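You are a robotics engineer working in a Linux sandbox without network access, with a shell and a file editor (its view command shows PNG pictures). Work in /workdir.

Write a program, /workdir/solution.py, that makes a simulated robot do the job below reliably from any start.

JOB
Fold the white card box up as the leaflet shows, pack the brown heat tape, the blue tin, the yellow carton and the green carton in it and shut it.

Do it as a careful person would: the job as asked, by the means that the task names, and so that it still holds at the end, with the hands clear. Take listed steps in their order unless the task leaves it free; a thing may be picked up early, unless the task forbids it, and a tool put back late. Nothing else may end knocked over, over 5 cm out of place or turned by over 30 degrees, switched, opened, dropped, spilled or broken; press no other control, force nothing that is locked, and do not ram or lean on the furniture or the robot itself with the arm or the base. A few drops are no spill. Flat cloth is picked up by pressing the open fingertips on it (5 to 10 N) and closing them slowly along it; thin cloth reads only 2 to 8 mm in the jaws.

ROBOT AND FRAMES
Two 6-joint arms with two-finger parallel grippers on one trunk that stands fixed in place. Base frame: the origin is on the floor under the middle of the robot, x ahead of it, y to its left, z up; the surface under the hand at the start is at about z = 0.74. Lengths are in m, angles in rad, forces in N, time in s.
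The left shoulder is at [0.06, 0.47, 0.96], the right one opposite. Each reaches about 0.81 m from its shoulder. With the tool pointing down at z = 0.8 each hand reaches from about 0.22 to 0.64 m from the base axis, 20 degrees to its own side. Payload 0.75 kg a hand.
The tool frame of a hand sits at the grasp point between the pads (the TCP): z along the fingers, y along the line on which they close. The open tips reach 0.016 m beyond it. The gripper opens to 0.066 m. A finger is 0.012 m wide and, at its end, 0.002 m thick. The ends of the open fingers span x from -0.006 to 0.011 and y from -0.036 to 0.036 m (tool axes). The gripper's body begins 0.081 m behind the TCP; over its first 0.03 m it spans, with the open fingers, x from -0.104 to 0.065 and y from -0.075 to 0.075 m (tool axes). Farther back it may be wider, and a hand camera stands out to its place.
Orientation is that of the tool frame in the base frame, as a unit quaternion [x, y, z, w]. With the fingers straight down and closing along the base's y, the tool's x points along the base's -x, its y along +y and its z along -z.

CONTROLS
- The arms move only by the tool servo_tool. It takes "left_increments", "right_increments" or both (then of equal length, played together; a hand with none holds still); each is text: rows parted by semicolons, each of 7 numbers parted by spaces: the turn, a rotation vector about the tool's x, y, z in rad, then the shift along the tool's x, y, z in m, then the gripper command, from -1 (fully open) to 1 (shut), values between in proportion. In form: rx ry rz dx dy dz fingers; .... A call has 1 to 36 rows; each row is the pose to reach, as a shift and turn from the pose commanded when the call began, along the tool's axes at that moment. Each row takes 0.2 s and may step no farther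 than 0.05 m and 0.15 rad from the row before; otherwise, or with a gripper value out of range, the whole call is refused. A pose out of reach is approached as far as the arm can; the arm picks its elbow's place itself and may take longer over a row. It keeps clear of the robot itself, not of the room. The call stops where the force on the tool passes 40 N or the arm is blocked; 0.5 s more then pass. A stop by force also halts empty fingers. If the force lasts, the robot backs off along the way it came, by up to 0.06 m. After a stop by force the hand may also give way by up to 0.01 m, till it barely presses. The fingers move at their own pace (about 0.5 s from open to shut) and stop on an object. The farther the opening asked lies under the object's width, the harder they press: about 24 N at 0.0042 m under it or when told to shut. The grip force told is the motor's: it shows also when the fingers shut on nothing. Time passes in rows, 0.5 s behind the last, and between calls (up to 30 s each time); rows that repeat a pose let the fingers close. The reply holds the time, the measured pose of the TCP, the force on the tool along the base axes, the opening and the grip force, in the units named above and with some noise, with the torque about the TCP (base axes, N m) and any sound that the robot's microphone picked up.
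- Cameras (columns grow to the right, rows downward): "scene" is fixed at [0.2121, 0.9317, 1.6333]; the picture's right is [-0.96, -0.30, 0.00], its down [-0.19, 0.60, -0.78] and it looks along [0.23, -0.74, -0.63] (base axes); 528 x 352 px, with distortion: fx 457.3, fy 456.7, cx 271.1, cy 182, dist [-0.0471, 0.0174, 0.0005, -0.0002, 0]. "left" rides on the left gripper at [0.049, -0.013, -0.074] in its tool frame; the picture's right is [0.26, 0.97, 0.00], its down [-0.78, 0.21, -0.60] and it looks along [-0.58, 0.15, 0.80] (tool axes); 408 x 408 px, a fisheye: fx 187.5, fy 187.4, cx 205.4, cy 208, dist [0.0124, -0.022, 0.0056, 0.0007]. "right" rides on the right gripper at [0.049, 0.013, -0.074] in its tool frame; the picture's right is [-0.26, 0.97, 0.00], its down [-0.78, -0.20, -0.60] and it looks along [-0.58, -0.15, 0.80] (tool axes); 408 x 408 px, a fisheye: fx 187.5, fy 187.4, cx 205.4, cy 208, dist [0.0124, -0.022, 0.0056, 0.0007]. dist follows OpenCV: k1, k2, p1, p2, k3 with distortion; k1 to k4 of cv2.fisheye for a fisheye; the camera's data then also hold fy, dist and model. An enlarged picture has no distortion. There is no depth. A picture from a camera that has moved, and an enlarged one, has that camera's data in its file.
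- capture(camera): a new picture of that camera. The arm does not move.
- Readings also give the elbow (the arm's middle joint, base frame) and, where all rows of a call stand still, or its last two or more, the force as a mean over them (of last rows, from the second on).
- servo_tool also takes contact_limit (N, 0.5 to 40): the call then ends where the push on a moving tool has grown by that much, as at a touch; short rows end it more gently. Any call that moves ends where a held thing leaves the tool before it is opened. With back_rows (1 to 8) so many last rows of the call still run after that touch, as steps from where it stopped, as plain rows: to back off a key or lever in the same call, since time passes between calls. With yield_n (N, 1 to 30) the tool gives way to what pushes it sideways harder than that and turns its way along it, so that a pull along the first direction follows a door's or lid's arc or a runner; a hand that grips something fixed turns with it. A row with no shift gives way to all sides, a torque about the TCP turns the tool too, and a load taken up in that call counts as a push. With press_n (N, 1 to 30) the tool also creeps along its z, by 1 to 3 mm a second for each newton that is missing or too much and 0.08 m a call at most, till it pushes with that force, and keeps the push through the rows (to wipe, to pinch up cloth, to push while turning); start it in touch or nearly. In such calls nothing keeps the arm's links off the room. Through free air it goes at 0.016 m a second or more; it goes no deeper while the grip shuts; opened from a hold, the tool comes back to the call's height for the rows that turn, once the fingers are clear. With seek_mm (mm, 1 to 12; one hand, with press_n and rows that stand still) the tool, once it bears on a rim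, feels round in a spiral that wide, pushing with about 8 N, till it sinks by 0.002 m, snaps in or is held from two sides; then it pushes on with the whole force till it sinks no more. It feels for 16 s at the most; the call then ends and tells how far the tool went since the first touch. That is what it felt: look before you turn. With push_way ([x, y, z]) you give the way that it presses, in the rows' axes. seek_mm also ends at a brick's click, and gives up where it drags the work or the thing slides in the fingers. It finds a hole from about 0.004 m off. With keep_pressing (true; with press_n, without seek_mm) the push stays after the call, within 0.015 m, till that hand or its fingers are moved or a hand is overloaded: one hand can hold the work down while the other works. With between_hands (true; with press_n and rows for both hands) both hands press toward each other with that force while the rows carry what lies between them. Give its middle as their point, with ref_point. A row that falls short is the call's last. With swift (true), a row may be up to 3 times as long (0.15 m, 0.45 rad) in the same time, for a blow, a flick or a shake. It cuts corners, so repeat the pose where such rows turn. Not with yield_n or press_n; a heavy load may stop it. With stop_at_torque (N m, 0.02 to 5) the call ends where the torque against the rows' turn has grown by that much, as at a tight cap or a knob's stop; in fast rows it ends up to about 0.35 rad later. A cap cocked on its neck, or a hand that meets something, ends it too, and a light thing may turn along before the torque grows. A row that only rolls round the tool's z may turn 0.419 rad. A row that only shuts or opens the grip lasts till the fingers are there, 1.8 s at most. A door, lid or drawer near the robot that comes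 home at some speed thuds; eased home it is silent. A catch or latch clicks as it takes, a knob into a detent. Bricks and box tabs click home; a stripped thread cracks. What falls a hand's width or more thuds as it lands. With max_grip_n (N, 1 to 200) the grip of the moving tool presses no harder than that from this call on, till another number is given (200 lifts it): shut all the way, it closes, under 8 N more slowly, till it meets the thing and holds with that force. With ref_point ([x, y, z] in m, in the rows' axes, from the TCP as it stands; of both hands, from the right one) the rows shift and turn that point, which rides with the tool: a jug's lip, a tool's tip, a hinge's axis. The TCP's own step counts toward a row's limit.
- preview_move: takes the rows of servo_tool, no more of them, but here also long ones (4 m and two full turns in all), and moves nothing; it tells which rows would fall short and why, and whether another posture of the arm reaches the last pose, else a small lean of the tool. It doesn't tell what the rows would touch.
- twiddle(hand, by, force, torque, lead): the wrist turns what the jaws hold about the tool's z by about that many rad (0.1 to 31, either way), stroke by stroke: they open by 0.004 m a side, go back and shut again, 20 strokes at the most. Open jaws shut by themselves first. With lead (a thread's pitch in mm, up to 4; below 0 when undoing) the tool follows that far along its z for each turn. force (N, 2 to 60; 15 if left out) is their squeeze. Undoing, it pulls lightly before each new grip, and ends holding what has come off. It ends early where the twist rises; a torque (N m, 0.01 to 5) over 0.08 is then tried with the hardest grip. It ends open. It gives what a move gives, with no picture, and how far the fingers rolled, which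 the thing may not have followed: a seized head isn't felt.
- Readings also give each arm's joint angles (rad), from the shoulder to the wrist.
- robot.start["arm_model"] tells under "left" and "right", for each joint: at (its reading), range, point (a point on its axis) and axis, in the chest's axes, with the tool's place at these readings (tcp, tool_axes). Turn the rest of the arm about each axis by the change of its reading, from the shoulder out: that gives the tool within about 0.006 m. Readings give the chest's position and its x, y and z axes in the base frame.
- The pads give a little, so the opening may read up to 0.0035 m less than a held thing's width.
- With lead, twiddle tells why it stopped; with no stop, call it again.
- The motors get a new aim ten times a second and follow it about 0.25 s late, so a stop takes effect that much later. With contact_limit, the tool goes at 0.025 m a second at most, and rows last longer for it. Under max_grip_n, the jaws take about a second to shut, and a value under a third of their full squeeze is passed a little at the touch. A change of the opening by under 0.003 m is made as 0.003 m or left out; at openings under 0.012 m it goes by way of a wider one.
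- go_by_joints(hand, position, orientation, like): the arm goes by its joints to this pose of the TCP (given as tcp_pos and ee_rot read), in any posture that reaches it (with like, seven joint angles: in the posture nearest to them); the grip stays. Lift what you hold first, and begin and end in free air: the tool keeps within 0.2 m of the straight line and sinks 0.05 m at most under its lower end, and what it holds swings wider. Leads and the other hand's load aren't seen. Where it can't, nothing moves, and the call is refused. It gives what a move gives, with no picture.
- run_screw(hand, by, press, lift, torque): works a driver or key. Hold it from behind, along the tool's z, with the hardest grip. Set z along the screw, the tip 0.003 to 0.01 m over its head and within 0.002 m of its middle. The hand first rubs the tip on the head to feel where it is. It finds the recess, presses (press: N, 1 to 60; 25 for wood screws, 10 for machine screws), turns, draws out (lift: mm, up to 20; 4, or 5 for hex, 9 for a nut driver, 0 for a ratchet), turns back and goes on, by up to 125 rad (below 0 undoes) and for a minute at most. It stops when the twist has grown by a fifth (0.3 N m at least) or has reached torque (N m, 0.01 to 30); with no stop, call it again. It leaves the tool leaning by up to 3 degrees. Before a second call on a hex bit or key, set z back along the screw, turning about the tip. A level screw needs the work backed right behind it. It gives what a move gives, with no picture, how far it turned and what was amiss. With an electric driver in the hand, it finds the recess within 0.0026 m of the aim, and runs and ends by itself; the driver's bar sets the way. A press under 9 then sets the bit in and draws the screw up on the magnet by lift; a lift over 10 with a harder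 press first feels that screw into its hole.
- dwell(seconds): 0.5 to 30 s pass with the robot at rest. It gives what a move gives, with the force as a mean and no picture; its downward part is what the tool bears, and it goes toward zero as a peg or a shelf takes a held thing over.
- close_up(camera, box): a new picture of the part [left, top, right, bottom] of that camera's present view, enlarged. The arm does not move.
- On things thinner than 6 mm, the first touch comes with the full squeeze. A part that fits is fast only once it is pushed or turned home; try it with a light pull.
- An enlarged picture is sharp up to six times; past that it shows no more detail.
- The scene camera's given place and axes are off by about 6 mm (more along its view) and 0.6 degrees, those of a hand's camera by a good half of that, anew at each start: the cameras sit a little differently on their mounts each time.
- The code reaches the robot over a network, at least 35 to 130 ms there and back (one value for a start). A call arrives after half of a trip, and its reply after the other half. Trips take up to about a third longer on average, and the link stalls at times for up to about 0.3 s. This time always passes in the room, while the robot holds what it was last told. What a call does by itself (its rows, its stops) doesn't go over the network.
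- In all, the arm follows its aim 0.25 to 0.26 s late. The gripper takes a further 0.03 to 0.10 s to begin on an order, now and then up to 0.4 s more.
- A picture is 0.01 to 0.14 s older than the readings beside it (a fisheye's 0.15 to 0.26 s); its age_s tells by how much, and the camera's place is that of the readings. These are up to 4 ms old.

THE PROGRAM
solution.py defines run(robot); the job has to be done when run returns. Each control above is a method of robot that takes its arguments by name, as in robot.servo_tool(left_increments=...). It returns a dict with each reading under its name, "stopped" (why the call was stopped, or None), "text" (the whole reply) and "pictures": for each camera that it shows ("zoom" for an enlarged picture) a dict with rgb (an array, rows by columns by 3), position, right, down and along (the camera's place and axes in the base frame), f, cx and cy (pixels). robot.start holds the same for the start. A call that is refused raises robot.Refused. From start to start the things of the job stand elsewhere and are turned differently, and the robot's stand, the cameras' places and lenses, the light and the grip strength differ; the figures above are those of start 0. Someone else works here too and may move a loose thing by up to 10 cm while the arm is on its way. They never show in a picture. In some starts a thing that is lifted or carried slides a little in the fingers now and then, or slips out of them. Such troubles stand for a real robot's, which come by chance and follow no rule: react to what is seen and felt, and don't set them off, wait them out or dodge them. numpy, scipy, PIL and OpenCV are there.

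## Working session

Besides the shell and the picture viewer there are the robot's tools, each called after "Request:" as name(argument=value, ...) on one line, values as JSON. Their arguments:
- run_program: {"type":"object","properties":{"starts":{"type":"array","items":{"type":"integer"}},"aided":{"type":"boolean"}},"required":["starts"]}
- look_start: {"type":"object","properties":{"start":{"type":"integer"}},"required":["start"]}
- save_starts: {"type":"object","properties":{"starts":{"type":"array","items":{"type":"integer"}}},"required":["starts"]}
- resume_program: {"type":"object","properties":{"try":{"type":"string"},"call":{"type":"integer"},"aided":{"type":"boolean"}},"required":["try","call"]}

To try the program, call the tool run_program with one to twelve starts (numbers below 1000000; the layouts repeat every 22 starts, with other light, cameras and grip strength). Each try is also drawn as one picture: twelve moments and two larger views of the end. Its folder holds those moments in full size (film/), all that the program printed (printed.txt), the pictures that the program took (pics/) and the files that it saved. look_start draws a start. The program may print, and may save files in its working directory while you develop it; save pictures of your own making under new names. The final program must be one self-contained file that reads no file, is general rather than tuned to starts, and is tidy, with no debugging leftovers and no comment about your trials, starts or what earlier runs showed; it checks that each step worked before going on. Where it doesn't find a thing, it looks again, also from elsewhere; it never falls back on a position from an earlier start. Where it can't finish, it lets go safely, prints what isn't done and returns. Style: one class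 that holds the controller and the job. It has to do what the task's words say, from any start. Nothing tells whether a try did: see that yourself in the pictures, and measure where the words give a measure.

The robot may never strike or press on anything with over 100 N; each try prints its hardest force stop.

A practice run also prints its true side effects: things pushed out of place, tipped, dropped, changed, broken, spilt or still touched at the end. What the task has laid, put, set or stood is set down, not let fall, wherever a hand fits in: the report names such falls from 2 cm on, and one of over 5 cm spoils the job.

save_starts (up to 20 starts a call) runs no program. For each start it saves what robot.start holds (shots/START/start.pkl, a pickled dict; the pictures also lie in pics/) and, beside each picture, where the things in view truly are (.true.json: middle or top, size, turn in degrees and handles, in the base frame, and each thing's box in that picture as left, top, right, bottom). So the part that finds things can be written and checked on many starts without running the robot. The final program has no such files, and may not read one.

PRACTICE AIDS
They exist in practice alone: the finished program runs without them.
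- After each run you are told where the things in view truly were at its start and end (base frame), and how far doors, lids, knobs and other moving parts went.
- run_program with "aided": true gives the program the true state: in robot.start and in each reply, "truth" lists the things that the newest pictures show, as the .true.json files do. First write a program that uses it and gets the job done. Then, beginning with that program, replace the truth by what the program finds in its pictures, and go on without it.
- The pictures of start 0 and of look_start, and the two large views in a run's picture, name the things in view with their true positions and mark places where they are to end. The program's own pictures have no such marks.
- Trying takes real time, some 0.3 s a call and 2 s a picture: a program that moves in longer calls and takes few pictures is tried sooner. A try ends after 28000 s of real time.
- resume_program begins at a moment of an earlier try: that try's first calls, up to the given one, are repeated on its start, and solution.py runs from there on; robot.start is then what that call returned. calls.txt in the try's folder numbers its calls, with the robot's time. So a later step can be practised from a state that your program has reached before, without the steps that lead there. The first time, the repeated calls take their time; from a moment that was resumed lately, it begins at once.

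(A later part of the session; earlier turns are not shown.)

```bash
cd /workdir; cat src/b_ctrl.py
```

```text
# ---------------------------------------------------------------- what is estimated from pictures

def make_state():
    """Slots of the estimated state, and the spread of each before anything is seen."""
    spreads = {'box': [0.5, 0.5, 0.2 * MM, 0.1 * DEG, 0.1 * DEG, 3], 'folds': [0.3 * DEG] * len(PANELS.names),
               'jitter': [0.3 * MM] * 3 + [0.08 * DEG] * 3}
    for hand in HANDS:
        spreads[hand] = [0.8 * DEG] * 3 + [1.8 * DEG] * 3 + [4 * MM] * 3 + [0.2 * DEG] * 3 + [2 * MM] * 2
        spreads[hand + ' mount'] = [3.5 * MM] * 3 + [0.35 * DEG] * 3
    ends = np.cumsum([len(s) for s in spreads.values()])
    slots = {name: np.arange(end - len(s), end) for (name, s), end in zip(spreads.items(), ends)}
    return slots, np.concatenate(list(spreads.values()))


SLOT, SPREAD = make_state()


def nudged(T, by):
    return pose(turn(by[3:]) @ T[:3, :3], T[:3, 3] + by[:3])


class Trouble(Exception):
    """Something that the job cannot get past."""


class Setback(Trouble):
    """Something after which the step can be tried again."""


class BoxPacker:
    def __init__(self, robot):
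        self.robot = robot
        start = robot.start
        chest = pose(Rotation.from_matrix(np.array(start['chest axes']).T).as_matrix(), start['chest position'])
        self.arm = {h: make_arm(start['arm_model'][h], chest) for h in HANDS}
        self.x, self.cov = np.zeros(len(SPREAD)), np.diag(SPREAD ** 2)
        self.q, self.opening, self.aim, self.plan, self.asked = {}, {}, {}, {}, {}
        self.sense, self.rested, self.trim, self.push = {}, {}, {}, {}
        self.white, self.items, self.heard = {}, make_items(), ''
        self.place, self.carrying, self.free_x = None, False, 0.56
        self.take(start)
        self.mount = {}
        for h in HANDS:
            self.start_from_rest(h)
            self.mount[h] = inv(self.aim[h]) @ make_view(start['pictures'][h]).told

    # ------------------------------------------------------------ kinematics with the estimated errors

    def take(self, reply):
        """Keep a reply; the joint angles are refined with the steadier reading of the tool."""
        self.reply = self.listen(reply)
        for h in HANDS:
            told = pose(Rotation.from_quat(reply[h + '_ee_rot']).as_matrix(), reply[h + '_tcp_pos'])
            self.q[h] = self.joints_near(h, told, np.array(reply[h + '_joint angles'])[JOINTS])
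            self.opening[h] = max(reply[h + '_grip_width'], 0)

    def listen(self, reply):
        self.heard += ' '.join(re.findall(r'heard:(.*)', reply.get('text', '')))
        return reply

    def joints_near(self, hand, told, q):
        T, J, _ = forward(self.arm[hand], q)
        weight = np.array([1 / (0.2 * MM)] * 3 + [1 / (0.06 * DEG)] * 3) ** 2
        return q + np.linalg.solve(J.T @ (J * weight[:, None]) + np.eye(6) / (0.06 * DEG) ** 2, J.T @ (weight * gap(T, told)))

    def true_tool(self, hand, q, x=None):
        errors = (self.x if x is None else x)[SLOT[hand]]
        T, J, points = forward(self.arm[hand], q + errors[:6])
        T[:3, 3] += errors[6:9] + errors[12] * unit(points[2] - points[1]) + errors[13] * unit(points[4] - points[2])
        return about(np.array([0.35, 0, TABLE_Z]), errors[9:12], 1) @ T, J

    def tool(self, hand):
        return self.true_tool(hand, self.q[hand])[0]

    def solve(self, hand, target, q):
        """Joint angles near q that truly put the tool there, or None."""
        low, high = self.arm[hand].limits.T + np.array([[0.025], [-0.025]])
        low[2] = 0.3
        for _ in range(30):
            T, J = self.true_tool(hand, q)
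            miss = gap(T, target)
            if np.abs(miss).max() < 3e-5:
                return q
            step = J.T @ np.linalg.solve(J @ J.T + 1e-5 * np.eye(6), miss)
            q = np.clip(q + step / max(1, np.abs(step).max() / 0.3), low, high)
        return q if np.abs(miss).max() < 1e-3 else None

    # ------------------------------------------------------------ moving

    def route(self, hand, stops, speed, q=None):
        """Rows (joint angles, opening, push) through stops of (pose, opening, push); None if one is out of reach."""
        q = self.plan[hand] if q is None else q
        last, rows = (self.true_tool(hand, q)[0], self.asked[hand], self.push[hand]), []
        for stop in stops:
            g = gap(last[0], stop[0])
            n = int(np.ceil(max(np.linalg.norm(g[:3]) / (0.2 * speed), np.linalg.norm(g[3:]) / min(0.12, 1.2 * speed), 1e-3)))
            for t in np.arange(1, n + 1) / n:
                q = self.solve(hand, blend(last[0], stop[0], t), q)
                if q is None:
                    return None
                rows.append((q, (1 - t) * last[1] + t * stop[1], (1 - t) * last[2] + t * stop[2]))
            last = stop
        return rows

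    def move(self, speed=0.06, hold=0, grip=200, braced=False, **stops):
        """Lead each named hand through its stops: a pose, or (pose, opening), or (pose, opening, push in N).

        With braced, the other hand, which holds the box down, leans against the sideways part of the push."""
        routes = {}
        for h, path in stops.items():
            full, opening = [], self.asked[h]
            for stop in path if isinstance(path, list) else [path]:
                stop = stop if isinstance(stop, tuple) else (stop,)
                opening = stop[1] if len(stop) > 1 and stop[1] is not None else opening
                full.append((stop[0], opening, np.asarray(stop[2], float) if len(stop) > 2 else np.zeros(3)))
            routes[h] = self.route(h, full, speed)
            if routes[h] is None:
                raise Setback(f'the {h} hand cannot reach a place')
        if braced:
            other = OTHER[h]
            routes[other] = [(self.plan[other], self.asked[other], np.r_[-0.6 * push[:2], self.push[other][2]])
                             for _, _, push in routes[h]]
        self.play(routes, hold, max_grip_n=grip)

    def play(self, routes, hold=0, **options):
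        count = max(len(rows) for rows in routes.values())
        aims = {}
        for h, rows in routes.items():
            aims[h] = []
            for q, opening, push in rows + rows[-1:] * (count - len(rows)):
                bend = forward(self.arm[h], q)[1][:3].T @ push / STIFFNESS
                travel = q + bend / 4 - self.rested[h]
                moving = np.abs(travel) > 0.06 * DEG
                self.sense[h] = np.where(moving, np.sign(travel), self.sense[h])
                self.rested[h] = self.rested[h] + moving * travel
                lead = servo_lag(self.arm[h], q, self.sense[h]) + bend + self.trim[h]
                aims[h].append((forward(self.arm[h], q + lead)[0], opening))
            self.plan[h], self.asked[h], self.push[h] = rows[-1]
        steps, last = [], {h: self.aim[h] for h in aims}
        for k in range(count):
            sizes = [np.linalg.norm(gap(last[h], aims[h][k][0]).reshape(2, 3), axis=1) / (0.048, 0.145) for h in aims]
            n = max(1, int(np.ceil(np.max(sizes))))
            steps += [{h: (blend(last[h], aims[h][k][0], (i + 1) / n), aims[h][k][1]) for h in aims} for i in range(n)]
            last = {h: aims[h][k][0] for h in aims}
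        steps += steps[-1:] * hold
        while steps:
            text, part = {}, steps[:36]
            for h in part[0]:
                rows = [(inv(self.aim[h]) @ step[h][0], 1 - 2 * np.clip(step[h][1] / JAW_MAX, 0, 1)) for step in part]
                text[h + '_increments'] = '; '.join(' '.join('%.6f' % v for v in (*rotvec(D), *D[:3, 3], grip)) for D, grip in rows)
                self.aim[h] = part[-1][h][0]
            self.take(self.robot.servo_tool(**text, **options))
            self.after_call(aims)
            why, steps = self.reply['stopped'], steps[36:]
            short = re.search(r'row (\d+).*short by', self.reply['text'])
            if why and 'left the tool' in why and not self.carrying:
                idle = {h: (self.aim[h], self.asked[h]) for h in HANDS}
                steps = [{**idle, **step} for step in part[int(re.search(r'row (\d+)', why)[1]) - 1:] + steps]
                self.aim = {h: forward(self.arm[h], self.q[h])[0] for h in HANDS}
                steps.insert(0, {h: (blend(self.aim[h], T, 0.5), opening) for h, (T, opening) in steps[0].items()})
            elif why or short:
                aim = {**self.aim, **{h: T for h, (T, _) in part[int(short[1]) - 1].items()}} if not why else {}
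                for h in HANDS:
                    self.start_from_rest(h)
                self.aim.update(aim)
                raise Setback(why or 'a move fell short')

    def start_from_rest(self, hand):
        self.aim[hand] = forward(self.arm[hand], self.q[hand])[0]
        self.plan[hand], self.rested[hand], self.asked[hand] = self.q[hand], self.q[hand], self.opening[hand]
        self.sense[hand], self.trim[hand], self.push[hand] = np.zeros(6), np.zeros(6), np.zeros(3)

    def restart(self, hand):
        """In free air: command the pose that the hand has, so that the commanded pose is known again."""
        reply = self.reply
        self.take(self.robot.go_by_joints(hand=hand, position=list(reply[hand + '_tcp_pos']),
                                          orientation=list(reply[hand + '_ee_rot']), like=list(reply[hand + '_joint angles'])))
        self.start_from_rest(hand)
        self.aim[hand] = pose(Rotation.from_quat(reply[hand + '_ee_rot']).as_matrix(), reply[hand + '_tcp_pos'])

    def after_call(self, aims):
        pass

    def joints_for(self, hand, target):
        """The joint angles for a pose with the elbow up and the wrist bent the usual way, or None."""
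        wrist = apply(target, -0.2 * Z) - self.arm[hand].point[1]
        waist = self.arm[hand].at[0] + np.sign(self.arm[hand].axis[0, 2]) * wrap(
            np.arctan2(wrist[1], wrist[0]) - np.arctan2(*(self.arm[hand].point[4] - self.arm[hand].point[1])[1::-1]))
        for swing, roll in ((0, 0), (0, 2), (0, -2), (1.3, 0), (-1.3, 0), (1.3, -2), (-1.3, 2), (2.3, -2), (-2.3, 2)):
            q = self.solve(hand, target, np.array([waist, 0.5, 1.4, swing, 1.0, roll]))
            if q is not None and q[4] > 0:
                return q
        return None

    def travel(self, hand, stops, hold=0):
        """Swing a hand through free air by its joints, through stops of (pose, opening)."""
        q, opening, rows = self.plan[hand], self.asked[hand], []
        for target, width in stops:
            end = self.joints_for(hand, target)
            if end is None:
                raise Setback(f'the {hand} hand cannot reach a place')
            shifted = np.linalg.norm(gap(self.true_tool(hand, q)[0], target)[:3])
            n = int(np.ceil(max(shifted / 0.04, np.abs(end - q).max() / 0.12, 1e-3)))
            rows += [(q + t * (end - q), opening + t * (width - opening), np.zeros(3)) for t in np.arange(1, n + 1) / n]
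            q, opening = end, width
        self.play({hand: rows}, hold, max_grip_n=200)

    def miss(self, hand):
        """Shift from where the fingertips are planned to be to where they are."""
        return apply(self.tool(hand), TIP) - apply(self.true_tool(hand, self.plan[hand])[0], TIP)

    def follow(self, hand, stops, **options):
        """Lead a hand against a load, and learn on the way what its joints lack of the plan."""
        for k in range(0, len(stops), 3):
            self.move(hold=1, **options, **{hand: stops[k:k + 3]})
            self.trim[hand] += 0.8 * np.clip(self.plan[hand] - self.q[hand], -1.5 * DEG, 1.5 * DEG)
            self.note('follow', hand)

    def settle(self, *hands, within=0.8 * MM, tries=2, **options):
        """In free air: learn what the joints still lack of the plan, and make it up."""
        for _ in range(tries):
            off = [h for h in hands if np.linalg.norm(self.miss(h)) > within]
            if not off:
                return
            for h in off:
                lack = self.plan[h] - self.q[h]
                sense = np.where(np.abs(lack) > 0.06 * DEG, np.sign(lack), self.sense[h])
                self.trim[h] += np.clip(lack, -DEG, DEG)
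                self.sense[h] = sense
            self.play({h: [(self.plan[h], self.asked[h], self.push[h])] for h in off}, hold=1, **options)

    def jaws(self, hold=1, **openings):
        self.play({h: [(self.plan[h], opening, self.push[h])] for h, opening in openings.items()}, hold)

    # ------------------------------------------------------------ seeing

    def box(self, x=None):
        b = (self.x if x is None else x)[SLOT['box']]
        return pose(turn(Z * b[5]) @ turn((b[3], b[4], 0)), (b[0], b[1], TABLE_Z + CARD / 2 + b[2]))

    def frames(self):
        return panel_frames(self.box(), self.x[SLOT['folds']])

    def fold(self, name):
        """A crease's angle in degrees."""
        return self.x[SLOT['folds'][PANELS.index[name]]] / DEG

    def loosen(self, slots, spread):
        self.cov[slots, slots] += np.square(spread)

    def forget(self, slots, value, spread):
        slots = np.atleast_1d(slots)
        self.cov[slots, :] = self.cov[:, slots] = 0
        self.x[slots], self.cov[slots, slots] = value, np.square(spread)

    def expect(self, name, angle, spread):
        self.forget(SLOT['folds'][PANELS.index[name]], angle * DEG, spread * DEG)

    def camera(self, view, x=None):
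        x = self.x if x is None else x
        mount = nudged(self.mount[view.hand], x[SLOT[view.hand + ' mount']])
        return nudged(self.true_tool(view.hand, view.q, x)[0], x[SLOT['jitter']]) @ mount

    def slopes(self, function, slots):
        """How a pose that depends on the state shifts and turns with these slots."""
        T, slopes = function(self.x), np.zeros((6, len(self.x)))
        for i in slots:
            x = self.x.copy()
            x[i] += 1e-5
            slopes[:, i] = gap(T, function(x)) / 1e-5
        return slopes

    def picture(self, hand):
        return self.prepare(hand, self.listen(self.robot.capture(camera=hand))['pictures'][hand])

    def prepare(self, hand, picture):
        self.forget(SLOT['jitter'], 0, SPREAD[SLOT['jitter']])
        view = make_view(picture)
        view.hand, view.q = hand, self.joints_near(hand, view.told @ inv(self.mount[hand]), self.q[hand])
        logs = cv2.GaussianBlur(np.log(view.rgb.astype(np.float32) + 6), (0, 0), 0.8)
        view.tint = logs[..., :2] - logs[..., 1:]
        view.card = cv2.GaussianBlur(np.log(view.rgb[..., 2].astype(np.float32) + 15), (0, 0), 0.7)
        view.mask = self.hand_mask(view, self.camera(view))
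        view.free = (view.mask == 0) & shows(view, np.indices(view.mask.shape)[::-1].transpose(1, 2, 0))
        return view

    def refine(self, measure, rounds):
        """Fold a picture into the state. measure(cov) gives offsets in pixels, their slopes and their weights."""
        prior, information, cov = self.x.copy(), np.linalg.inv(self.cov), self.cov
        for k in range(rounds):
            offsets, J, weights, reach = measure(cov, k)
            step = np.zeros(len(prior))
            for _ in range(4):
                scale = np.maximum(reach / 4, 0.5)
                w = weights / (1 + ((offsets - J @ step) / scale) ** 2) / (1.5 * scale) ** 2
                H = information + J.T @ (J * w[:, None])
                step = np.linalg.solve(H, J.T @ (w * offsets) + information @ (prior - self.x))
            self.x = self.x + step
            cov = 0.3 * cov + 0.7 * np.linalg.inv(H)
        self.cov = np.linalg.inv(H)
        return offsets - J @ step, weights

    def fit_fingers(self, hand, view):
        """Find where the hand's camera sits from the outline of its own fingertips."""
        slots = SLOT[hand + ' mount']
        points, directions = finger_rims(self.opening[hand])
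        dark = cv2.GaussianBlur(-view.rgb.mean(2).astype(np.float32), (0, 0), 0.8)

        def measure(cov, k):
            mount = nudged(self.mount[hand], self.x[slots])
            pixels, G = project_with_slope(view, mount, points)
            t = np.einsum('nij,nj->ni', G, directions)
            normals = t[:, ::-1] * (1, -1) / np.linalg.norm(t, axis=1)[:, None]
            reach = np.full(len(points), (36, 24, 16, 10, 6, 4, 3)[k])
            offsets, depth = find_falls(dark, pixels, normals, reach, 12)
            g = np.einsum('ni,nij->nj', normals, G)
            J = np.zeros((len(points), len(self.x)))
            J[:, slots] = np.c_[-g, np.cross(g, points - mount[:3, 3])]
            return offsets, J, (depth > 0) * 1.0, reach

        rest, used = self.refine(measure, 7)
        return np.mean((np.abs(rest) < 1) & (used > 0))

    def hand_mask(self, view, camera):
        """Where the fingers and the other dark parts of the robot cover the picture."""
        mask = cv2.morphologyEx((view.rgb.max(2) < 60).astype(np.uint8), cv2.MORPH_OPEN, np.ones((9, 9)))
        for hand in HANDS:
            tool = self.true_tool(hand, view.q if hand == view.hand else self.q[hand])[0]
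            for side in (1, -1):
                rings = apply(tool, finger_corners(side, self.opening[hand])).reshape(4, 4, 3)
                for a, b in zip(rings, rings[1:]):
                    for t in np.linspace(0, 0.75, 4):
                        corners = np.r_[a + t * (b - a), a + (t + 0.25) * (b - a)]
                        if apply(inv(camera), corners)[:, 2].min() > 0:
                            pixels = np.clip(project(view, camera, corners), -2000, 2000).astype(np.int32)
                            cv2.fillConvexPoly(mask, cv2.convexHull(pixels), 1)
        return cv2.dilate(mask, np.ones((7, 7))).astype(np.float32)

    def rim_pixels(self, view, camera, frames, only=None):
        """The outlines that the picture should show, each with its normal and that normal's slope in space."""
        points, along, outward, panel, faint = seen_rims(frames, camera[:3, 3], only)
        pixels, G = project_with_slope(view, camera, points)
        t = np.einsum('nij,nj->ni', G, along)
        normals = unit(t[:, ::-1] * (1, -1))
        normals *= np.sign((normals * np.einsum('nij,nj->ni', G, outward)).sum(1))[:, None]
        keep = shows(view, pixels)
        if keep.any():
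            keep &= sample(view.mask, pixels) == 0
        weight = np.minimum(1, np.linalg.norm(t, axis=1) * 4 * MM / 3) * np.where(faint, 0.4, 1)
        rims = dict(points=points, pixels=pixels, normals=normals, panel=panel, faint=faint, weight=weight,
                    slope=np.einsum('ni,nij->nj', normals, G))
        return SimpleNamespace(**{name: values[keep] for name, values in rims.items()})

    def search_box(self, view):
        """The pose on the table where the box's outline fits the picture best."""
        camera, cell, half = self.camera(view), 3 * MM, 105
        centre = np.r_[camera[:2, 3], TABLE_Z]
        grid, pixels, free = plan_view(view, camera, centre, 150, cell)
        slope = np.stack(np.gradient(sample(view.card, pixels))[::-1], -1) * free[..., None]
        slope = cv2.GaussianBlur(slope / (np.linalg.norm(slope, axis=-1, keepdims=True) + 0.04), (0, 0), 1.4)
        found = []
        for yaw in np.arange(-70, 60, 2) * DEG:
            box = pose(turn(Z * yaw), centre + CARD / 2 * Z)
            points, _, outward, _, faint = seen_rims(panel_frames(box, self.x[SLOT['folds']]), camera[:3, 3])
            flat, beyond = (cast(p[~faint], camera[:3, 3], TABLE_Z) for p in (points, points + MM * outward))
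            cells = np.clip(np.round((flat - centre[:2]) / cell).astype(int) + half, 0, 2 * half)
            kernel = np.zeros((2 * half + 1, 2 * half + 1, 2))
            np.add.at(kernel, (cells[:, 1], cells[:, 0]), unit(flat - beyond))
            score, where = best_match(slope, kernel)
            found.append((score, pose(box[:3, :3], grid[where] + CARD / 2 * Z)))
        return max(found, key=lambda f: f[0])[1]

    def fit_box(self, view, only=None, guess=None, rounds=8):
        """Fit the box's outlines to a picture, starting from a guessed pose; gives the share of them that was found."""
        own = np.r_[SLOT[view.hand], SLOT[view.hand + ' mount'], SLOT['jitter']]
        eye_slopes = self.slopes(lambda x: self.camera(view, x), own)
        box_slopes = self.slopes(self.box, SLOT['box'])
        first_camera = self.camera(view)

        def measure(cov, k):
            camera, frames = self.camera(view), self.frames()
            rims = view.rims = self.rim_pixels(view, camera, frames, only)
            if not len(rims.points):
                return np.zeros(0), np.zeros((0, len(self.x))), np.zeros(0), np.zeros(0)
            g = rims.slope
            J = np.c_[-g, np.cross(g, rims.points - camera[:3, 3])] @ eye_slopes
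            J -= np.c_[-g, np.cross(g, rims.points - frames[0, :3, 3])] @ box_slopes
            hinges = np.einsum('nij,nj->ni', frames[:, :3, :3], PANELS.axis)
            pivots = np.einsum('nij,nj->ni', frames[:, :3, :3], PANELS.pivot) + frames[:, :3, 3]
            levers = np.cross(hinges, rims.points[:, None] - pivots)
            J[:, SLOT['folds']] = (levers * g[:, None]).sum(2) * PANELS.moved_by[rims.panel]
            if guess is not None and k < 3:
                aimed = project(view, first_camera, apply(guess @ inv(frames[0]), rims.points))
                return ((aimed - rims.pixels) * rims.normals).sum(1), J, rims.weight * 10, np.full(len(J), 600)
            reach = np.clip(2.5 * np.sqrt(((J @ cov) * J).sum(1)), 2, 25)
            if guess is not None:
                reach = np.maximum(reach, 14 * 0.7 ** (k - 3))
            offsets, depth = find_falls(view.card, rims.pixels, rims.normals, reach, 0.08, rims.faint)
            found = rims.pixels + rims.normals * offsets[:, None]
            return offsets, J, rims.weight * ((depth > 0) & shows(view, found) & (sample(view.mask, found) == 0)), reach

        rest, used = self.refine(measure, rounds + 4 * (guess is not None))
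        view.hit = (np.abs(rest) < 1) & (used > 0)
        return view.hit @ view.rims.weight / (view.rims.weight.sum() + 3)

    def scan_folds(self, view, creases, shapes, within, reach):
        """Take for some creases those of the given angles at which the picture best shows the panels that hang on them."""
        slots, camera, folds = SLOT['folds'][creases], self.camera(view), self.x[SLOT['folds']].copy()
        moved = PANELS.moved_by[:, creases[0]] > 0
        white = np.clip(1.5 - np.abs(view.tint - self.white[view.hand]).max(2) / 0.12, -1, 1)
        white *= view.free * (1 - silhouette(view, camera, self.frames(), ~moved))
        odd = (shapes - self.x[slots]) / np.sqrt(self.cov[slots, slots])
        likely = (np.abs(odd) < within).all(1)
        shapes, scores = shapes[likely], -2 * np.log1p(odd[likely] ** 2).sum(1)
        for k, folds[creases] in enumerate(shapes):
            frames = panel_frames(self.box(), folds)
            rims = self.rim_pixels(view, camera, frames, moved)
            scores[k] += 0.01 * (white * silhouette(view, camera, frames, moved)).sum()
            if len(rims.points):
                offsets, depth = find_falls(view.card, rims.pixels, rims.normals, reach, 0.06, rims.faint)
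                scores[k] += rims.weight @ (np.minimum(depth / 0.2, 1) * np.exp(-(offsets / (0.6 * reach)) ** 2) - 0.3)
        self.forget(slots, shapes[scores.argmax()], 2.5 * DEG)

    def look(self, hand, slid=3 * MM):
        """Take a picture and learn from it where the box is now, and the angles that are in doubt."""
        view = self.picture(hand)
        self.loosen(SLOT['box'][[0, 1, 5]], slid * np.array([1, 1, 8]))
        before, doubtful = (self.x.copy(), self.cov.copy()), self.doubtful()
        if slid > 30 * MM:
            guess = self.search_box(view)
            self.x[SLOT['box'][[0, 1, 5]]] = *guess[:2, 3], rotvec(guess)[2]
            self.fit_box(view, PANELS.moved_by @ doubtful == 0, guess)
        rough = self.x.copy(), self.cov.copy()
        if doubtful.any():
            self.fit_box(view, PANELS.moved_by @ doubtful == 0)
            if doubtful[PANELS.index['front']]:
                self.scan_folds(view, [PANELS.index[name] for name in FRONT], FRONT_SHAPES, 2.5, 5)
            for i in np.flatnonzero(self.doubtful()):
                self.scan_folds(view, [i], np.arange(-60, 130, 1.5)[:, None] * DEG, 6, 2.5)
            angles, (self.x, self.cov) = self.x[SLOT['folds'][doubtful]], rough
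            self.forget(SLOT['folds'][doubtful], angles, 2.5 * DEG)
        if self.fit_box(view) < 0.45:
            self.x, self.cov = before
            raise Setback('the box is not where it was')
        return view

    def doubtful(self):
        return np.diag(self.cov)[SLOT['folds']] > (3.5 * DEG) ** 2

    def learn_white(self, view):
        """The tint that the card has in this camera."""
        u, v = np.meshgrid(np.linspace(-0.07, 0.07, 15), np.linspace(-0.22, 0.05, 28))
        pixels = project(view, self.camera(view), apply(self.box(), np.c_[u.ravel(), v.ravel(), 0 * u.ravel()]))
        self.white[view.hand] = np.median(sample(view.tint, pixels)[shows(view, pixels) & (sample(view.mask, pixels) == 0)], 0)

    def see_item(self, view, item, centre, span):
        """The pose of a thing that lies level with this point and near it, and how well its colour fills its outline."""
        camera = self.camera(view)
        colour = np.clip(item.colour(*(view.tint - self.white[view.hand]).transpose(2, 0, 1)) / 0.05, -1, 1).astype(np.float32)
        place, top = shift(centre), centre[2] + ITEM_HEIGHT
        for cell, span, turns in ((3 * MM, span, np.arange(0, 180, 15)), (MM, 12 * MM, np.arange(-90, 90, 6)),
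                                  (0.6 * MM, 3 * MM, np.arange(-6, 7, 1.5))):
            half = int(0.06 / cell)
            grid, pixels, free = plan_view(view, camera, np.r_[place[:2, 3], top], int(span / cell) + half, cell)
            image, found = np.where(free & (grid[..., 0] > TABLE_NEAR), sample(colour, pixels), -0.7 if cell > 2 * MM else 0), []
            for angle in [0] if item.round else turns * DEG:
                turned = place @ pose(turn(Z * angle))
                corners = np.r_[item_corners(item, turned), item_corners(item, turned, ITEM_HEIGHT)]
                cells = (cast(corners, camera[:3, 3], top) - place[:2, 3]) / cell + half
                inside = np.zeros((2 * half + 1,) * 2, np.uint8)
                cv2.fillConvexPoly(inside, cv2.convexHull(np.round(16 * cells).astype(np.int32)), 1, shift=4)
                around = cv2.dilate(inside, np.ones((2 * int(7 * MM / cell) + 1,) * 2)) - inside
                kernel = -1.0 * around / around.sum()
                if item.hole:
                    hole = cv2.circle(np.zeros_like(inside), (half, half), round(item.hole / 2 / cell), 1, -1)
                    cv2.circle(inside, (half, half), round((item.hole + 6 * MM) / 2 / cell), 0, -1)
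                    kernel = 0.7 * kernel - 0.5 * hole / hole.sum()
                kernel += inside / inside.sum()
                score, where = best_match(image, kernel)
                found.append((score, pose(turned[:3, :3], grid[where] - ITEM_HEIGHT * Z), kernel))
            _, place, kernel = max(found, key=lambda f: f[0])
        return place, best_match(np.maximum(image, 0), kernel)[0]
```

```bash
cd /workdir; sed -n 1,430p src/c_job.py
```

```text
    # ------------------------------------------------------------ getting about

    def planned(self, hand):
        return self.true_tool(hand, self.plan[hand])[0]

    def at(self, tip, R):
        """Tool pose with the middle of the fingertips at a point; both given in the box's frame."""
        return self.box() @ pose(R, np.asarray(tip, float) - R @ TIP)

    def leaning(self, hand, lean):
        """Tool axes for a hand that leans to its own side, with its camera on that side."""
        return axes((0, -SIDE[hand] * np.sin(lean * DEG), -np.cos(lean * DEG)), SIDE[hand] * Y)

    def reach(self, hand, target, opening, hold=0):
        """Go through free air to a pose, by way of a height that clears the box."""
        top = max(apply(frame, np.c_[o, 0 * o[:, 0]])[:, 2].max() for frame, o in zip(self.frames(), PANELS.outline))
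        start, end = (self.lifted(hand, T, max(top + 0.03, TABLE_Z + 0.07) - apply(T, TIP)[2]) for T in (self.planned(hand), target))
        self.travel(hand, [(start, self.asked[hand]), (end, opening), (target, opening)], hold)

    def lifted(self, hand, tool, by):
        """A tool pose raised by so much, and drawn towards the shoulder where it would else be out of reach."""
        tool = shift(max(by, 0) * Z) @ tool
        arm = apply(tool, -0.2 * Z) - self.arm[hand].point[1]
        return shift(-max(np.linalg.norm(arm) - WRIST_REACH, 0) * 1.1 * unit(arm * (1, 1, 0))) @ tool

    def let_go(self, hand):
        """Take the push and the squeeze off a hand and lift it."""
        opening = max(self.opening[hand] + 5 * MM * (self.reply[hand + '_grip_force'] > 3), self.asked[hand])
        start = self.planned(hand)
        eased = [(start, opening, self.push[hand] * t) for t in (0.6, 0.3, 0)]
        self.move(speed=0.1, **{hand: eased + [self.lifted(hand, start, 50 * MM)]})

    def stand_by(self, hand):
        spot = pose(self.leaning(hand, 0), (0.38, 0.04 + SIDE[hand] * 0.37, TABLE_Z + 0.15))
        if self.push[hand].any():
            self.let_go(hand)
        if np.abs(gap(self.planned(hand), spot)).max() > 0.03:
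            self.reach(hand, spot, self.asked[hand])

    def overlook(self, hand, ahead=0.0):
        """Bring a hand's camera high over the table, turned forward by this angle."""
        self.stand_by(OTHER[hand])
        R = turn(-Y * ahead * DEG) @ turn(-X * SIDE[hand] * 12 * DEG) @ axes(-Z, -X)
        self.reach(hand, pose(R, (0.41 + 0.003 * ahead, 0.04 + SIDE[hand] * 0.07, TABLE_Z + 0.22)), JAW_MAX, hold=3)

    def hold_down(self, hand, u, v, lean, opening, force):
        """Press the box to the table with the open fingertips, unless the hand does so already."""
        if self.push[hand].any():
            return
        R = self.leaning(hand, lean)
        height = CARD / 2 - ((finger_corners(1, opening)[:4] - TIP) @ R[2]).min()
        self.reach(hand, self.at((u, v, height + 60 * MM), R), opening, hold=2)
        self.look(hand)
        on = self.at((u, v, height), R)
        self.move(speed=0.08, **{hand: shift(5 * MM * Z) @ on})
        self.move(speed=0.02, hold=1, **{hand: [on, (on, opening, -force * Z)]})

    # ------------------------------------------------------------ trying till it has worked

    def until(self, what, done, step, creases=(), tries=4):
        """Repeat a step, which is told the number of the attempt, till it is seen to have worked."""
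        for attempt in range(tries):
            if done():
                return
            try:
                step(attempt)
            except Setback as setback:
                print(f'{what}: {setback}')
                self.recover(creases)
        if not done():
            raise Trouble(f'{what} did not work')

    def withdraw(self):
        self.carrying = False
        for hand in HANDS:
            if apply(self.tool(hand), TIP)[2] < TABLE_Z + 0.13:
                self.let_go(hand)
        for hand in HANDS:
            self.restart(hand)
            self.stand_by(hand)

    def recover(self, creases):
        """Take the hands away, see anew how the box lies, and put it back in its place."""
        self.withdraw()
        for name in creases:
            self.expect(name, self.fold(name), 25)
        self.find_box()
        if self.place is not None:
            self.slide_box(self.place, 15 * MM)

    def find_box(self):
        for hand, ahead in (('left', 0), ('right', 0), ('left', 15), ('right', -15)):
            try:
                self.overlook(hand, ahead)
                self.look(hand, 0.1)
                return self.stand_by(hand)
            except Setback:
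                continue
        raise Trouble('the box cannot be found')

    def calibrate(self, hand):
        """Learn a hand's errors from pictures of the flat blank and of its own fingertips."""
        side = SIDE[hand]
        self.overlook(hand)
        self.learn_white(self.look(hand, 0.1))
        centre = np.array([0.35, 0.03 + side * 0.06, TABLE_Z + 0.095])
        for yaw, tilt, offset in ((0, (0, 0), (0, 0, 0)), (0.6, (-0.5, 0.4), (-0.03, 0, -0.02)), (-1.5, (-0.5, -0.1), (0.07, -0.05, -0.02))):
            R = turn((side * tilt[0], tilt[1], 0)) @ turn(Z * side * yaw) @ axes(-Z, -X)
            self.travel(hand, [(pose(R, centre + np.multiply(offset, (1, side, 1))), JAW_MAX)], hold=3)
            if yaw == 0:
                self.fit_fingers(hand, make_view(self.robot.close_up(camera=hand, box=[110, 110, 310, 310])['pictures']['zoom']))
            self.look(hand, 0)

    def get_bearings(self):
        for hand in HANDS:
            for attempt in range(4):
                known = self.x.copy(), self.cov.copy()
                try:
                    self.calibrate(hand)
                    break
                except Setback:
                    self.x, self.cov = known
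            else:
                raise Trouble('the blank cannot be found')
        try:
            self.overlook('left')
            self.look('left', 0)
        except Setback:
            self.find_box()

    # ------------------------------------------------------------ sliding the box

    def slide_box(self, place, within=8 * MM):
        """Slide the box under the fingertips of both hands to a working place."""
        spots = {'left': (-0.02, 0.03, CARD / 2), 'right': (0.045, -0.2, CARD / 2)}

        def there():
            off = gap(self.box(), place)
            return np.linalg.norm(off[:2]) < within and abs(off[5]) < 7 * within

        def touch(hand, box, up=0.0, force=0.0, way=0):
            R = self.leaning(hand, 14)
            return pose(R, apply(box, spots[hand]) + (up + MM) * Z - R @ TIP), 4 * MM, force * (0.35 * way - Z)

        def drag(attempt):
            for hand in HANDS:
                self.reach(hand, *touch(hand, self.box(), 60 * MM)[:2], hold=2)
            self.look('left')
            start, force = self.box(), 6 + attempt
            self.move(speed=0.08, **{h: touch(h, start, 5 * MM) for h in HANDS})
            self.move(speed=0.02, hold=1, **{h: [touch(h, start), touch(h, start, 0, force)] for h in HANDS})
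            steps = 1 + int(max(np.linalg.norm(gap(touch(h, start)[0], touch(h, place)[0])) for h in HANDS) / (8 * MM))
            beyond = about(apply(place, -0.085 * Y), Z, np.clip(0.4 * gap(start, place)[5], -4 * DEG, 4 * DEG)) @ place
            path = [blend(start, beyond, t) for t in np.linspace(0, 1, steps + 1)[1:]]
            ways = {h: unit(apply(beyond, spots[h]) - apply(start, spots[h]) + 1e-6) for h in HANDS}
            self.move(speed=0.1, hold=2, **{h: [touch(h, box, 0, force, ways[h]) for box in path] for h in HANDS})
            self.note('dragged', 'left'); self.note('dragged', 'right')
            self.x[SLOT['box'][[0, 1, 5]]] = *place[:2, 3], rotvec(place)[2]
            self.move(speed=0.12, hold=3, **{h: [touch(h, beyond, 0, force * t) for t in np.linspace(1, -0.2, 7)]
                                             + [(touch(h, place, 110 * MM)[0], JAW_MAX)] for h in HANDS})
            self.look('left', 10 * MM)

        self.place = None
        self.until('sliding the box', there, drag, tries=6)
        self.place = place
        for hand in HANDS:
            self.stand_by(hand)

    # ------------------------------------------------------------ working at a crease

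    def crease(self, name, along=0.0, towards=Y, lean=0.0, skew=0.0):
        """A frame on a crease of the blank as it lies on the table: x leads out over the flat panel, z is up.

        The hand's camera is to be on the side of the box's direction `towards`, and the hand leans that way."""
        i = PANELS.index[name]
        way = PANELS.way[i]
        frame = self.box() @ pose(np.c_[way, np.cross(Z, way), Z], PANELS.pivot[i])
        facing = np.sign(frame[:3, 1] @ self.box()[:3, :3] @ towards)
        return SimpleNamespace(frame=frame @ shift(facing * along * Y), outer=facing, inner=-facing,
                               upright=turn(Z * facing * skew * DEG) @ axes((0, -facing * np.sin(lean * DEG), -np.cos(lean * DEG)), facing * Y))

    def footed(self, crease, roll, opening, finger, out, height):
        """Tool pose rolled over the crease, with one fingertip this far out from it and this high."""
        R = turn(-Y * roll * DEG) @ crease.upright
        place = out * X - R @ (TIP + finger * opening / 2 * Y)
        place[2] = height - (finger_corners(finger, opening)[:4] @ R[2]).min()
        return crease.frame @ pose(R, place)

    def feel_height(self, hand, crease, roll, opening, finger, out, height):
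        """How far above its expected height a fingertip bears on the card or the table."""
        foot = self.footed(crease, roll, opening, finger, out, height)
        self.move(speed=0.025, hold=1, **{hand: [foot, (foot, opening, -3 * Z), (foot, opening, -8 * Z)]})
        return apply(inv(crease.frame) @ self.tool(hand), finger_corners(finger, self.opening[hand])[:4])[:, 2].min() - height

    def lever_up(self, hand, name, width, start, high, clear, **how):
        """One stroke: a finger pins the card inside the crease, the other grips the panel's rim and rolls it up.

        The gripping finger has to be just off the table, by the angle `clear`, so both fingers feel for their heights."""
        inset, squeeze, press = 9 * MM, 16, -16 * Z

        def rim(roll, angle):
            corner = turn(-Y * angle * DEG) @ (width, 0, -CARD / 2) - (-inset, 0, CARD / 2)
            across, _, up = turn(Y * roll * DEG) @ corner
            return across - 0.095 * max(up, 0), up

        def stroke(roll):
            angles = np.arange(roll, roll + 90)
            opening = rim(roll, angles[np.argmin([abs(rim(roll, a)[1] - rim(low, start)[1]) for a in angles])])[0]
            return self.footed(crease, roll, opening - MM, crease.inner, -inset, CARD / 2), opening - 8 * MM, press

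        crease, opening, wide = self.crease(name, **how), rim(-3, start)[0], width + inset + 8 * MM
        outside = opening - inset
        above = self.footed(crease, -3, opening, crease.outer, outside + 4 * MM, 25 * MM)
        if np.linalg.norm(gap(self.planned(hand), above)[:3]) > 30 * MM:
            self.reach(hand, above, opening, hold=2)
            self.look(hand)
            crease = self.crease(name, **how)
        self.move(speed=0.06, **{hand: [(self.footed(crease, 0, opening, crease.outer, outside + 4 * MM, h * MM), opening) for h in (22, 12)]})
        card = self.feel_height(hand, crease, 0, opening, crease.inner, 4 * MM - inset, CARD / 2)
        table = self.feel_height(hand, crease, -7, opening, crease.outer, outside + 4 * MM, -CARD / 2)
        low = clear - np.clip((CARD + card - table) / (opening + 2 * MM) / DEG, 1, 6)
        log('   felt %s card %.2f table %.2f low %.1f clear %.1f' % (name, card / MM, table / MM, low, clear), how)
        bite = self.footed(crease, low, opening, crease.inner, -inset - MM, CARD / 2)
        self.move(speed=0.02, hold=1, **{hand: [self.footed(crease, low - 2, opening, crease.outer, outside - MM, -CARD / 2),
                                                bite, (bite, opening, press / 2), (bite, opening, press)]})
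        self.play({hand: [(self.plan[hand], opening - 8 * MM, press)]}, hold=3, max_grip_n=squeeze)
        self.note('squeezed', hand, opening)
        self.move(speed=0.07, grip=squeeze, **{hand: [stroke(roll) for roll in np.linspace(0, high, 8)]})
        self.note('top', hand, stroke(high)[1] + 8 * MM)
        self.play({hand: [(self.plan[hand], self.opening[hand] + 2 * MM, press * t) for t in (1, 0.6, 0.3, 0)]})
        self.move(speed=0.1, hold=2, **{hand: [
            (self.footed(crease, high - 5, wide, crease.inner, -inset - 2 * MM, 4 * MM), wide),
            self.footed(crease, 0, wide, crease.inner, -inset - 2 * MM, 25 * MM)]})

    def lift_rim(self, hand, names, width, high, **how):
        """Lever a flat panel (the last of these creases) till its rim stays far enough off the table to be caught."""
        def slope():
            return sum(self.fold(name) for name in names)

        def stroke(attempt):
            self.lever_up(hand, names[0], width, max(slope(), 0), high, *self.trial(attempt, how), **how)
            self.expect(names[-1], 10, 7)
            self.look(hand)

        self.until(f'lifting the {names[-1]} panel', lambda: slope() > 8, stroke, names[-1:], tries=10)

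    def swing(self, hand, name, links, shapes, rest, torque, opening, hold, dwell=0, **how):
        """Carry a raised rim round with the pad of the outer finger, through these angles of its creases and back."""
        roll, depth = -10, 10 * MM

        def stop(angles, back=0.0, effort=1.0):
            headings = np.cumsum(angles) * DEG
            ways = np.c_[np.cos(headings), 0 * headings, np.sin(headings)]
            normal = np.cross(ways[-1], Y)
            rim = links @ ways - normal * CARD / 2
            slant = max(headings[-1], (84.4 + roll) * DEG)
            dip = min(depth, (rim[2] + CARD / 2 - 0.5 * MM) / np.sin(slant))
            out, _, height = rim - dip * np.array([np.cos(slant), 0, np.sin(slant)])
            bent = np.clip((angles[0] - shapes[0][0]) / (shapes[-1][0] - shapes[0][0]), 0, 1)
            force = normal * torque * np.sqrt(bent) / (np.sum(links) - depth) - ways[-1] * np.interp(headings[-1] / DEG, (35, 70), (3, 0))
            return self.footed(crease, roll, opening, crease.outer, out + back, height), opening, effort * crease.frame[:3, :3] @ force

        crease = self.crease(name, **how)
        self.reach(hand, shift(30 * MM * Z) @ stop(shapes[0], 6 * MM, 0)[0], opening)
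        self.hold_down(OTHER[hand], **hold)
        crease = self.crease(name, **how)
        self.move(speed=0.08, **{hand: stop(shapes[0], 6 * MM, 0)})
        self.follow(hand, [stop(shapes[0], 0, 0)] + [stop(angles) for angles in (*shapes, shapes[-1], shapes[-1])], speed=0.04, braced=True)
        if dwell:
            self.take(self.robot.dwell(seconds=dwell))
        self.note('swung', hand); self.peek(hand, 'over')
        self.trim[hand] *= 0
        clear = stop(rest, 9 * MM, 0)[0]
        back = [stop(angles, 0, 0.3) for angles in np.linspace(shapes[-1], rest, 5)]
        self.move(speed=0.06, hold=2, braced=True, **{hand: back + [clear, shift(30 * MM * Z) @ clear]})

    def fold_over(self, hand, name, width, angle, least, lever, **how):
        """Fold a panel that lies on the table so far over that it springs back no farther than to the least angle."""
        def step(attempt):
            self.lift_rim(hand, [name], width, **lever)
            shapes = np.linspace(self.fold(name), min(angle + 4 * attempt, 177), 13)[:, None]
            self.swing(hand, name, np.array([width]), shapes, [least], **how)
            self.expect(name, least + 4, 7)
            for ear, parent in zip(PANELS.names, PANELS.parent):
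                if parent == PANELS.index[name]:
                    self.expect(ear, -17, 8)
            self.look(hand)

        self.until(f'folding the {name} panel', lambda: self.fold(name) > least, step, [name])
        self.stand_by(OTHER[hand])

    def fold_sides(self):
        for name, u, lever_lean, lean in (('side-', 15 * MM, 5, 14), ('side+', -15 * MM, 10, 22)):
            self.fold_over('left', name, 37 * MM, 149, 86.5, dict(high=33, along=0.045, lean=lever_lean),
                           hold=dict(u=u, v=-0.045, lean=36, opening=0.05, force=17),
                           torque=0.17, opening=0.05, dwell=5, along=0.045, lean=lean)

    def crease_lid(self):
        """Crease the wings square and the flap less than square: its spring is what holds the lid shut."""
        for name, u, lean in (('wing-', 0.01, 8), ('wing+', 0, 18)):
            self.fold_over('right', name, 29.3 * MM, 168, 86, dict(high=36, towards=-Y, along=0.025, lean=8),
                           hold=dict(u=u, v=-0.12, lean=30, opening=0.06, force=20),
                           torque=0.19, opening=0.035, towards=-Y, along=0.025, lean=lean)
        self.fold_over('right', 'flap', 29.3 * MM, 130, 60, dict(high=36, towards=-X),
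                       hold=dict(u=0, v=-0.095, lean=28, opening=0.03, force=20), torque=0.13, opening=0.028, towards=-X)

    # ------------------------------------------------------------ pushing at a panel that stands free

    def frames_with(self, **angles):
        folds = self.x[SLOT['folds']].copy()
        for name, angle in angles.items():
            folds[PANELS.index[name]] = angle * DEG
        return dict(zip(PANELS.names, panel_frames(self.box(), folds)))

    def against(self, frame, name, point, R, opening=0.0, finger=0):
        """Tool pose with a fingertip (0: both) at a point of a panel, backed off till it just touches the outer face."""
        tool = pose(R, apply(frame, (*point, 0)) - R @ (TIP + finger * opening / 2 * Y))
        points = apply(inv(frame) @ tool, finger_points(opening, (finger,) if finger else (1, -1)))
        depth = points[covers(PANELS.index[name], points, MM), 2].max() + CARD / 2
        return shift(-depth * frame[:3, 2]) @ tool

    def fold_ear(self, hand, name, angle):
        i, lean, opening, rest = PANELS.index[name], 18, 28 * MM, 90
        side = np.sign(PANELS.pivot[i, 0])
        finger = side * np.sign(self.leaning(hand, lean)[0, 1])

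        def stop(a, back=0.0, force=0.0, up=0.0):
            frame = self.frames_with(**{name: a})[name]
            point = (side * (SIDE_U + np.interp(a, (0, 90), (8, 15)) * MM), PANELS.way[i, 1] * (EAR_V + 34 * MM))
            R = self.box()[:3, :3] @ turn(Y * side * np.interp(a, (0, 120), (5, 0)) * DEG) @ self.leaning(hand, lean)
            place = self.against(frame, name, point, R, opening, finger)
            return shift(frame[:3, :3] @ (side * up, 0, -back)) @ place, opening, force * frame[:3, 2]

        self.hold_down(OTHER[hand], 0, -SIDE[hand] * 0.092, lean=26, opening=0.06, force=14)
        self.reach(hand, stop(self.fold(name), 11 * MM, up=40 * MM)[0], opening, hold=2)
        self.expect(name, self.fold(name), 5)
        self.look(hand, MM)
        start = self.fold(name)
        self.move(speed=0.06, hold=8, **{hand: [stop(start, 11 * MM, up=35 * MM), stop(start, 10 * MM)]
                                         + [stop(a, 0, 1.2) for a in np.linspace(start, angle, 14)]})
        self.peek(hand, 'over')
        self.move(speed=0.07, hold=2, **{hand: [stop(a) for a in np.linspace(angle, rest, 5)]
                                         + [stop(rest, 14 * MM), stop(rest, 14 * MM, up=40 * MM)]})
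        self.expect(name, 84, 7)
        self.expect(PANELS.names[PANELS.parent[i]], self.fold(PANELS.names[PANELS.parent[i]]) - 2, 3)
        self.look(hand, MM)

    def square_side(self, name, lean, angle):
        """Nudge a side that has sagged outward back to upright."""
        R = self.box()[:3, :3] @ self.leaning('left', lean)
        point = (np.sign(PANELS.pivot[PANELS.index[name], 0]) * (SIDE_U + 26 * MM), 0.04)

        def stop(a, back=0.0, force=0.0):
            frame = self.frames_with(**{name: a})[name]
            return shift(-back * frame[:3, 2]) @ self.against(frame, name, point, R), 0, force * frame[:3, 2]

        self.hold_down('right', 0, -0.092, lean=26, opening=0.06, force=14)
        start = self.fold(name)
        first = stop(start, 10 * MM)[0]
        self.reach('left', shift(25 * MM * Z) @ first, 0)
        self.move(speed=0.04, hold=10, left=[first] + [stop(a, 0, 2) for a in np.linspace(start, angle, 4)])
        self.move(speed=0.05, hold=2, left=[first, (shift(35 * MM * Z) @ first, 30 * MM)])
        self.expect(name, 89, 4)
        self.look('left', MM)

    def fold_ears(self):
        for hand, end in (('right', 'back'), ('left', 'front')):
            for h in HANDS:
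                self.stand_by(h)
            for name in (end + ' ear+', end + ' ear-'):
                self.until(f'folding the {name}', lambda: self.fold(name) > 72,
                           lambda attempt: self.fold_ear(hand, name, 160 + 4 * attempt), [name])
        for name, lean in (('side-', 10), ('side+', 18)):
            self.until(f'squaring the {name} panel', lambda: self.fold(name) > 86.5,
                       lambda attempt: self.square_side(name, lean, 95 + 4 * attempt), [name])
        self.stand_by('right')

    # ------------------------------------------------------------ the front wall

    def front_shape(self):
        return np.array([self.fold(name) for name in FRONT])

    def raise_front(self, attempt):
        self.lift_rim('left', FRONT[1:], 41.8 * MM, 36, towards=-X)
        rest = (45, 3, 23)
        self.swing('left', 'front', np.array([38.1, 6.7, 35.1]) * MM, np.linspace(self.front_shape(), (89, 11, 38), 14), rest,
                   torque=0.16, opening=0.04, hold=FRONT_HOLD, towards=-X)
        for name, angle, spread in zip(FRONT, rest, (7, 3, 6)):
            self.expect(name, angle, spread)
        self.look('left', MM)

    def astride(self, shape, lean, opening=None, back=0.0, force=0.0, reach=27 * MM):
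        """The left hand over the front wall: one fingertip on the inner wall, the other this far off the outer one."""
        crease = self.crease('front', towards=-X)
        frames = self.frames_with(**dict(zip(FRONT, shape)))
        R = crease.frame[:3, :3] @ turn(Y * lean * DEG) @ crease.upright
        inner, front = frames['inner'], frames['front']
        place = shift(-back * inner[:3, 2]) @ self.against(inner, 'inner', (0, 0.1164 + reach), R, 0, crease.inner)
        across = crease.outer * R[:, 1]
        if opening is None:
            opening = (apply(inv(front) @ place, TIP)[2] + CARD / 2) / -(across @ front[:3, 2])
        return shift(across * opening / 2) @ place, opening, force * inner[:3, 2]

    def roll_front(self, attempt):
        """Roll the front wall over the ears between the jaws, and work it till its tabs click into their slots.

        The tabs land on the floor short of the slots: leaning the squeezed jaws outward lifts them across."""
        def pinch(shape, lean, squeeze=4):
            place, opening, _ = self.astride(shape, lean, reach=29 * MM)
            return place, opening - squeeze * MM

        def leaned(lean, width, squeeze):
            crease = self.crease('front', towards=-X)
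            R = crease.frame[:3, :3] @ turn(Y * lean * DEG) @ crease.upright
            return pose(R, outer - R @ (TIP + crease.outer * width / 2 * Y)), width - squeeze

        self.hold_down('right', **FRONT_HOLD)
        start = self.front_shape()
        upright, over = np.maximum(start, (87, 14, 30)), np.maximum(start, (88, 78, 36))
        if start[1:].sum() < 60:
            first = self.astride(start, 28, 0.048, 10 * MM)
            path = [self.astride(a, 28, 0.048, 0, 2) for a in np.linspace(start, upright, 6)]
        else:
            first = self.astride(start, 42, None, 6 * MM)
            path = [self.astride(a, lean, None, 6 * MM) for a, lean in zip(np.linspace(start, upright, 6), np.linspace(42, 28, 6))]
            first = first[0], first[1] + 16 * MM
        self.reach('left', shift(20 * MM * Z) @ first[0], first[1])
        self.move(speed=0.08, left=first)
        self.move(speed=0.05, hold=3, braced=True, left=path)
```

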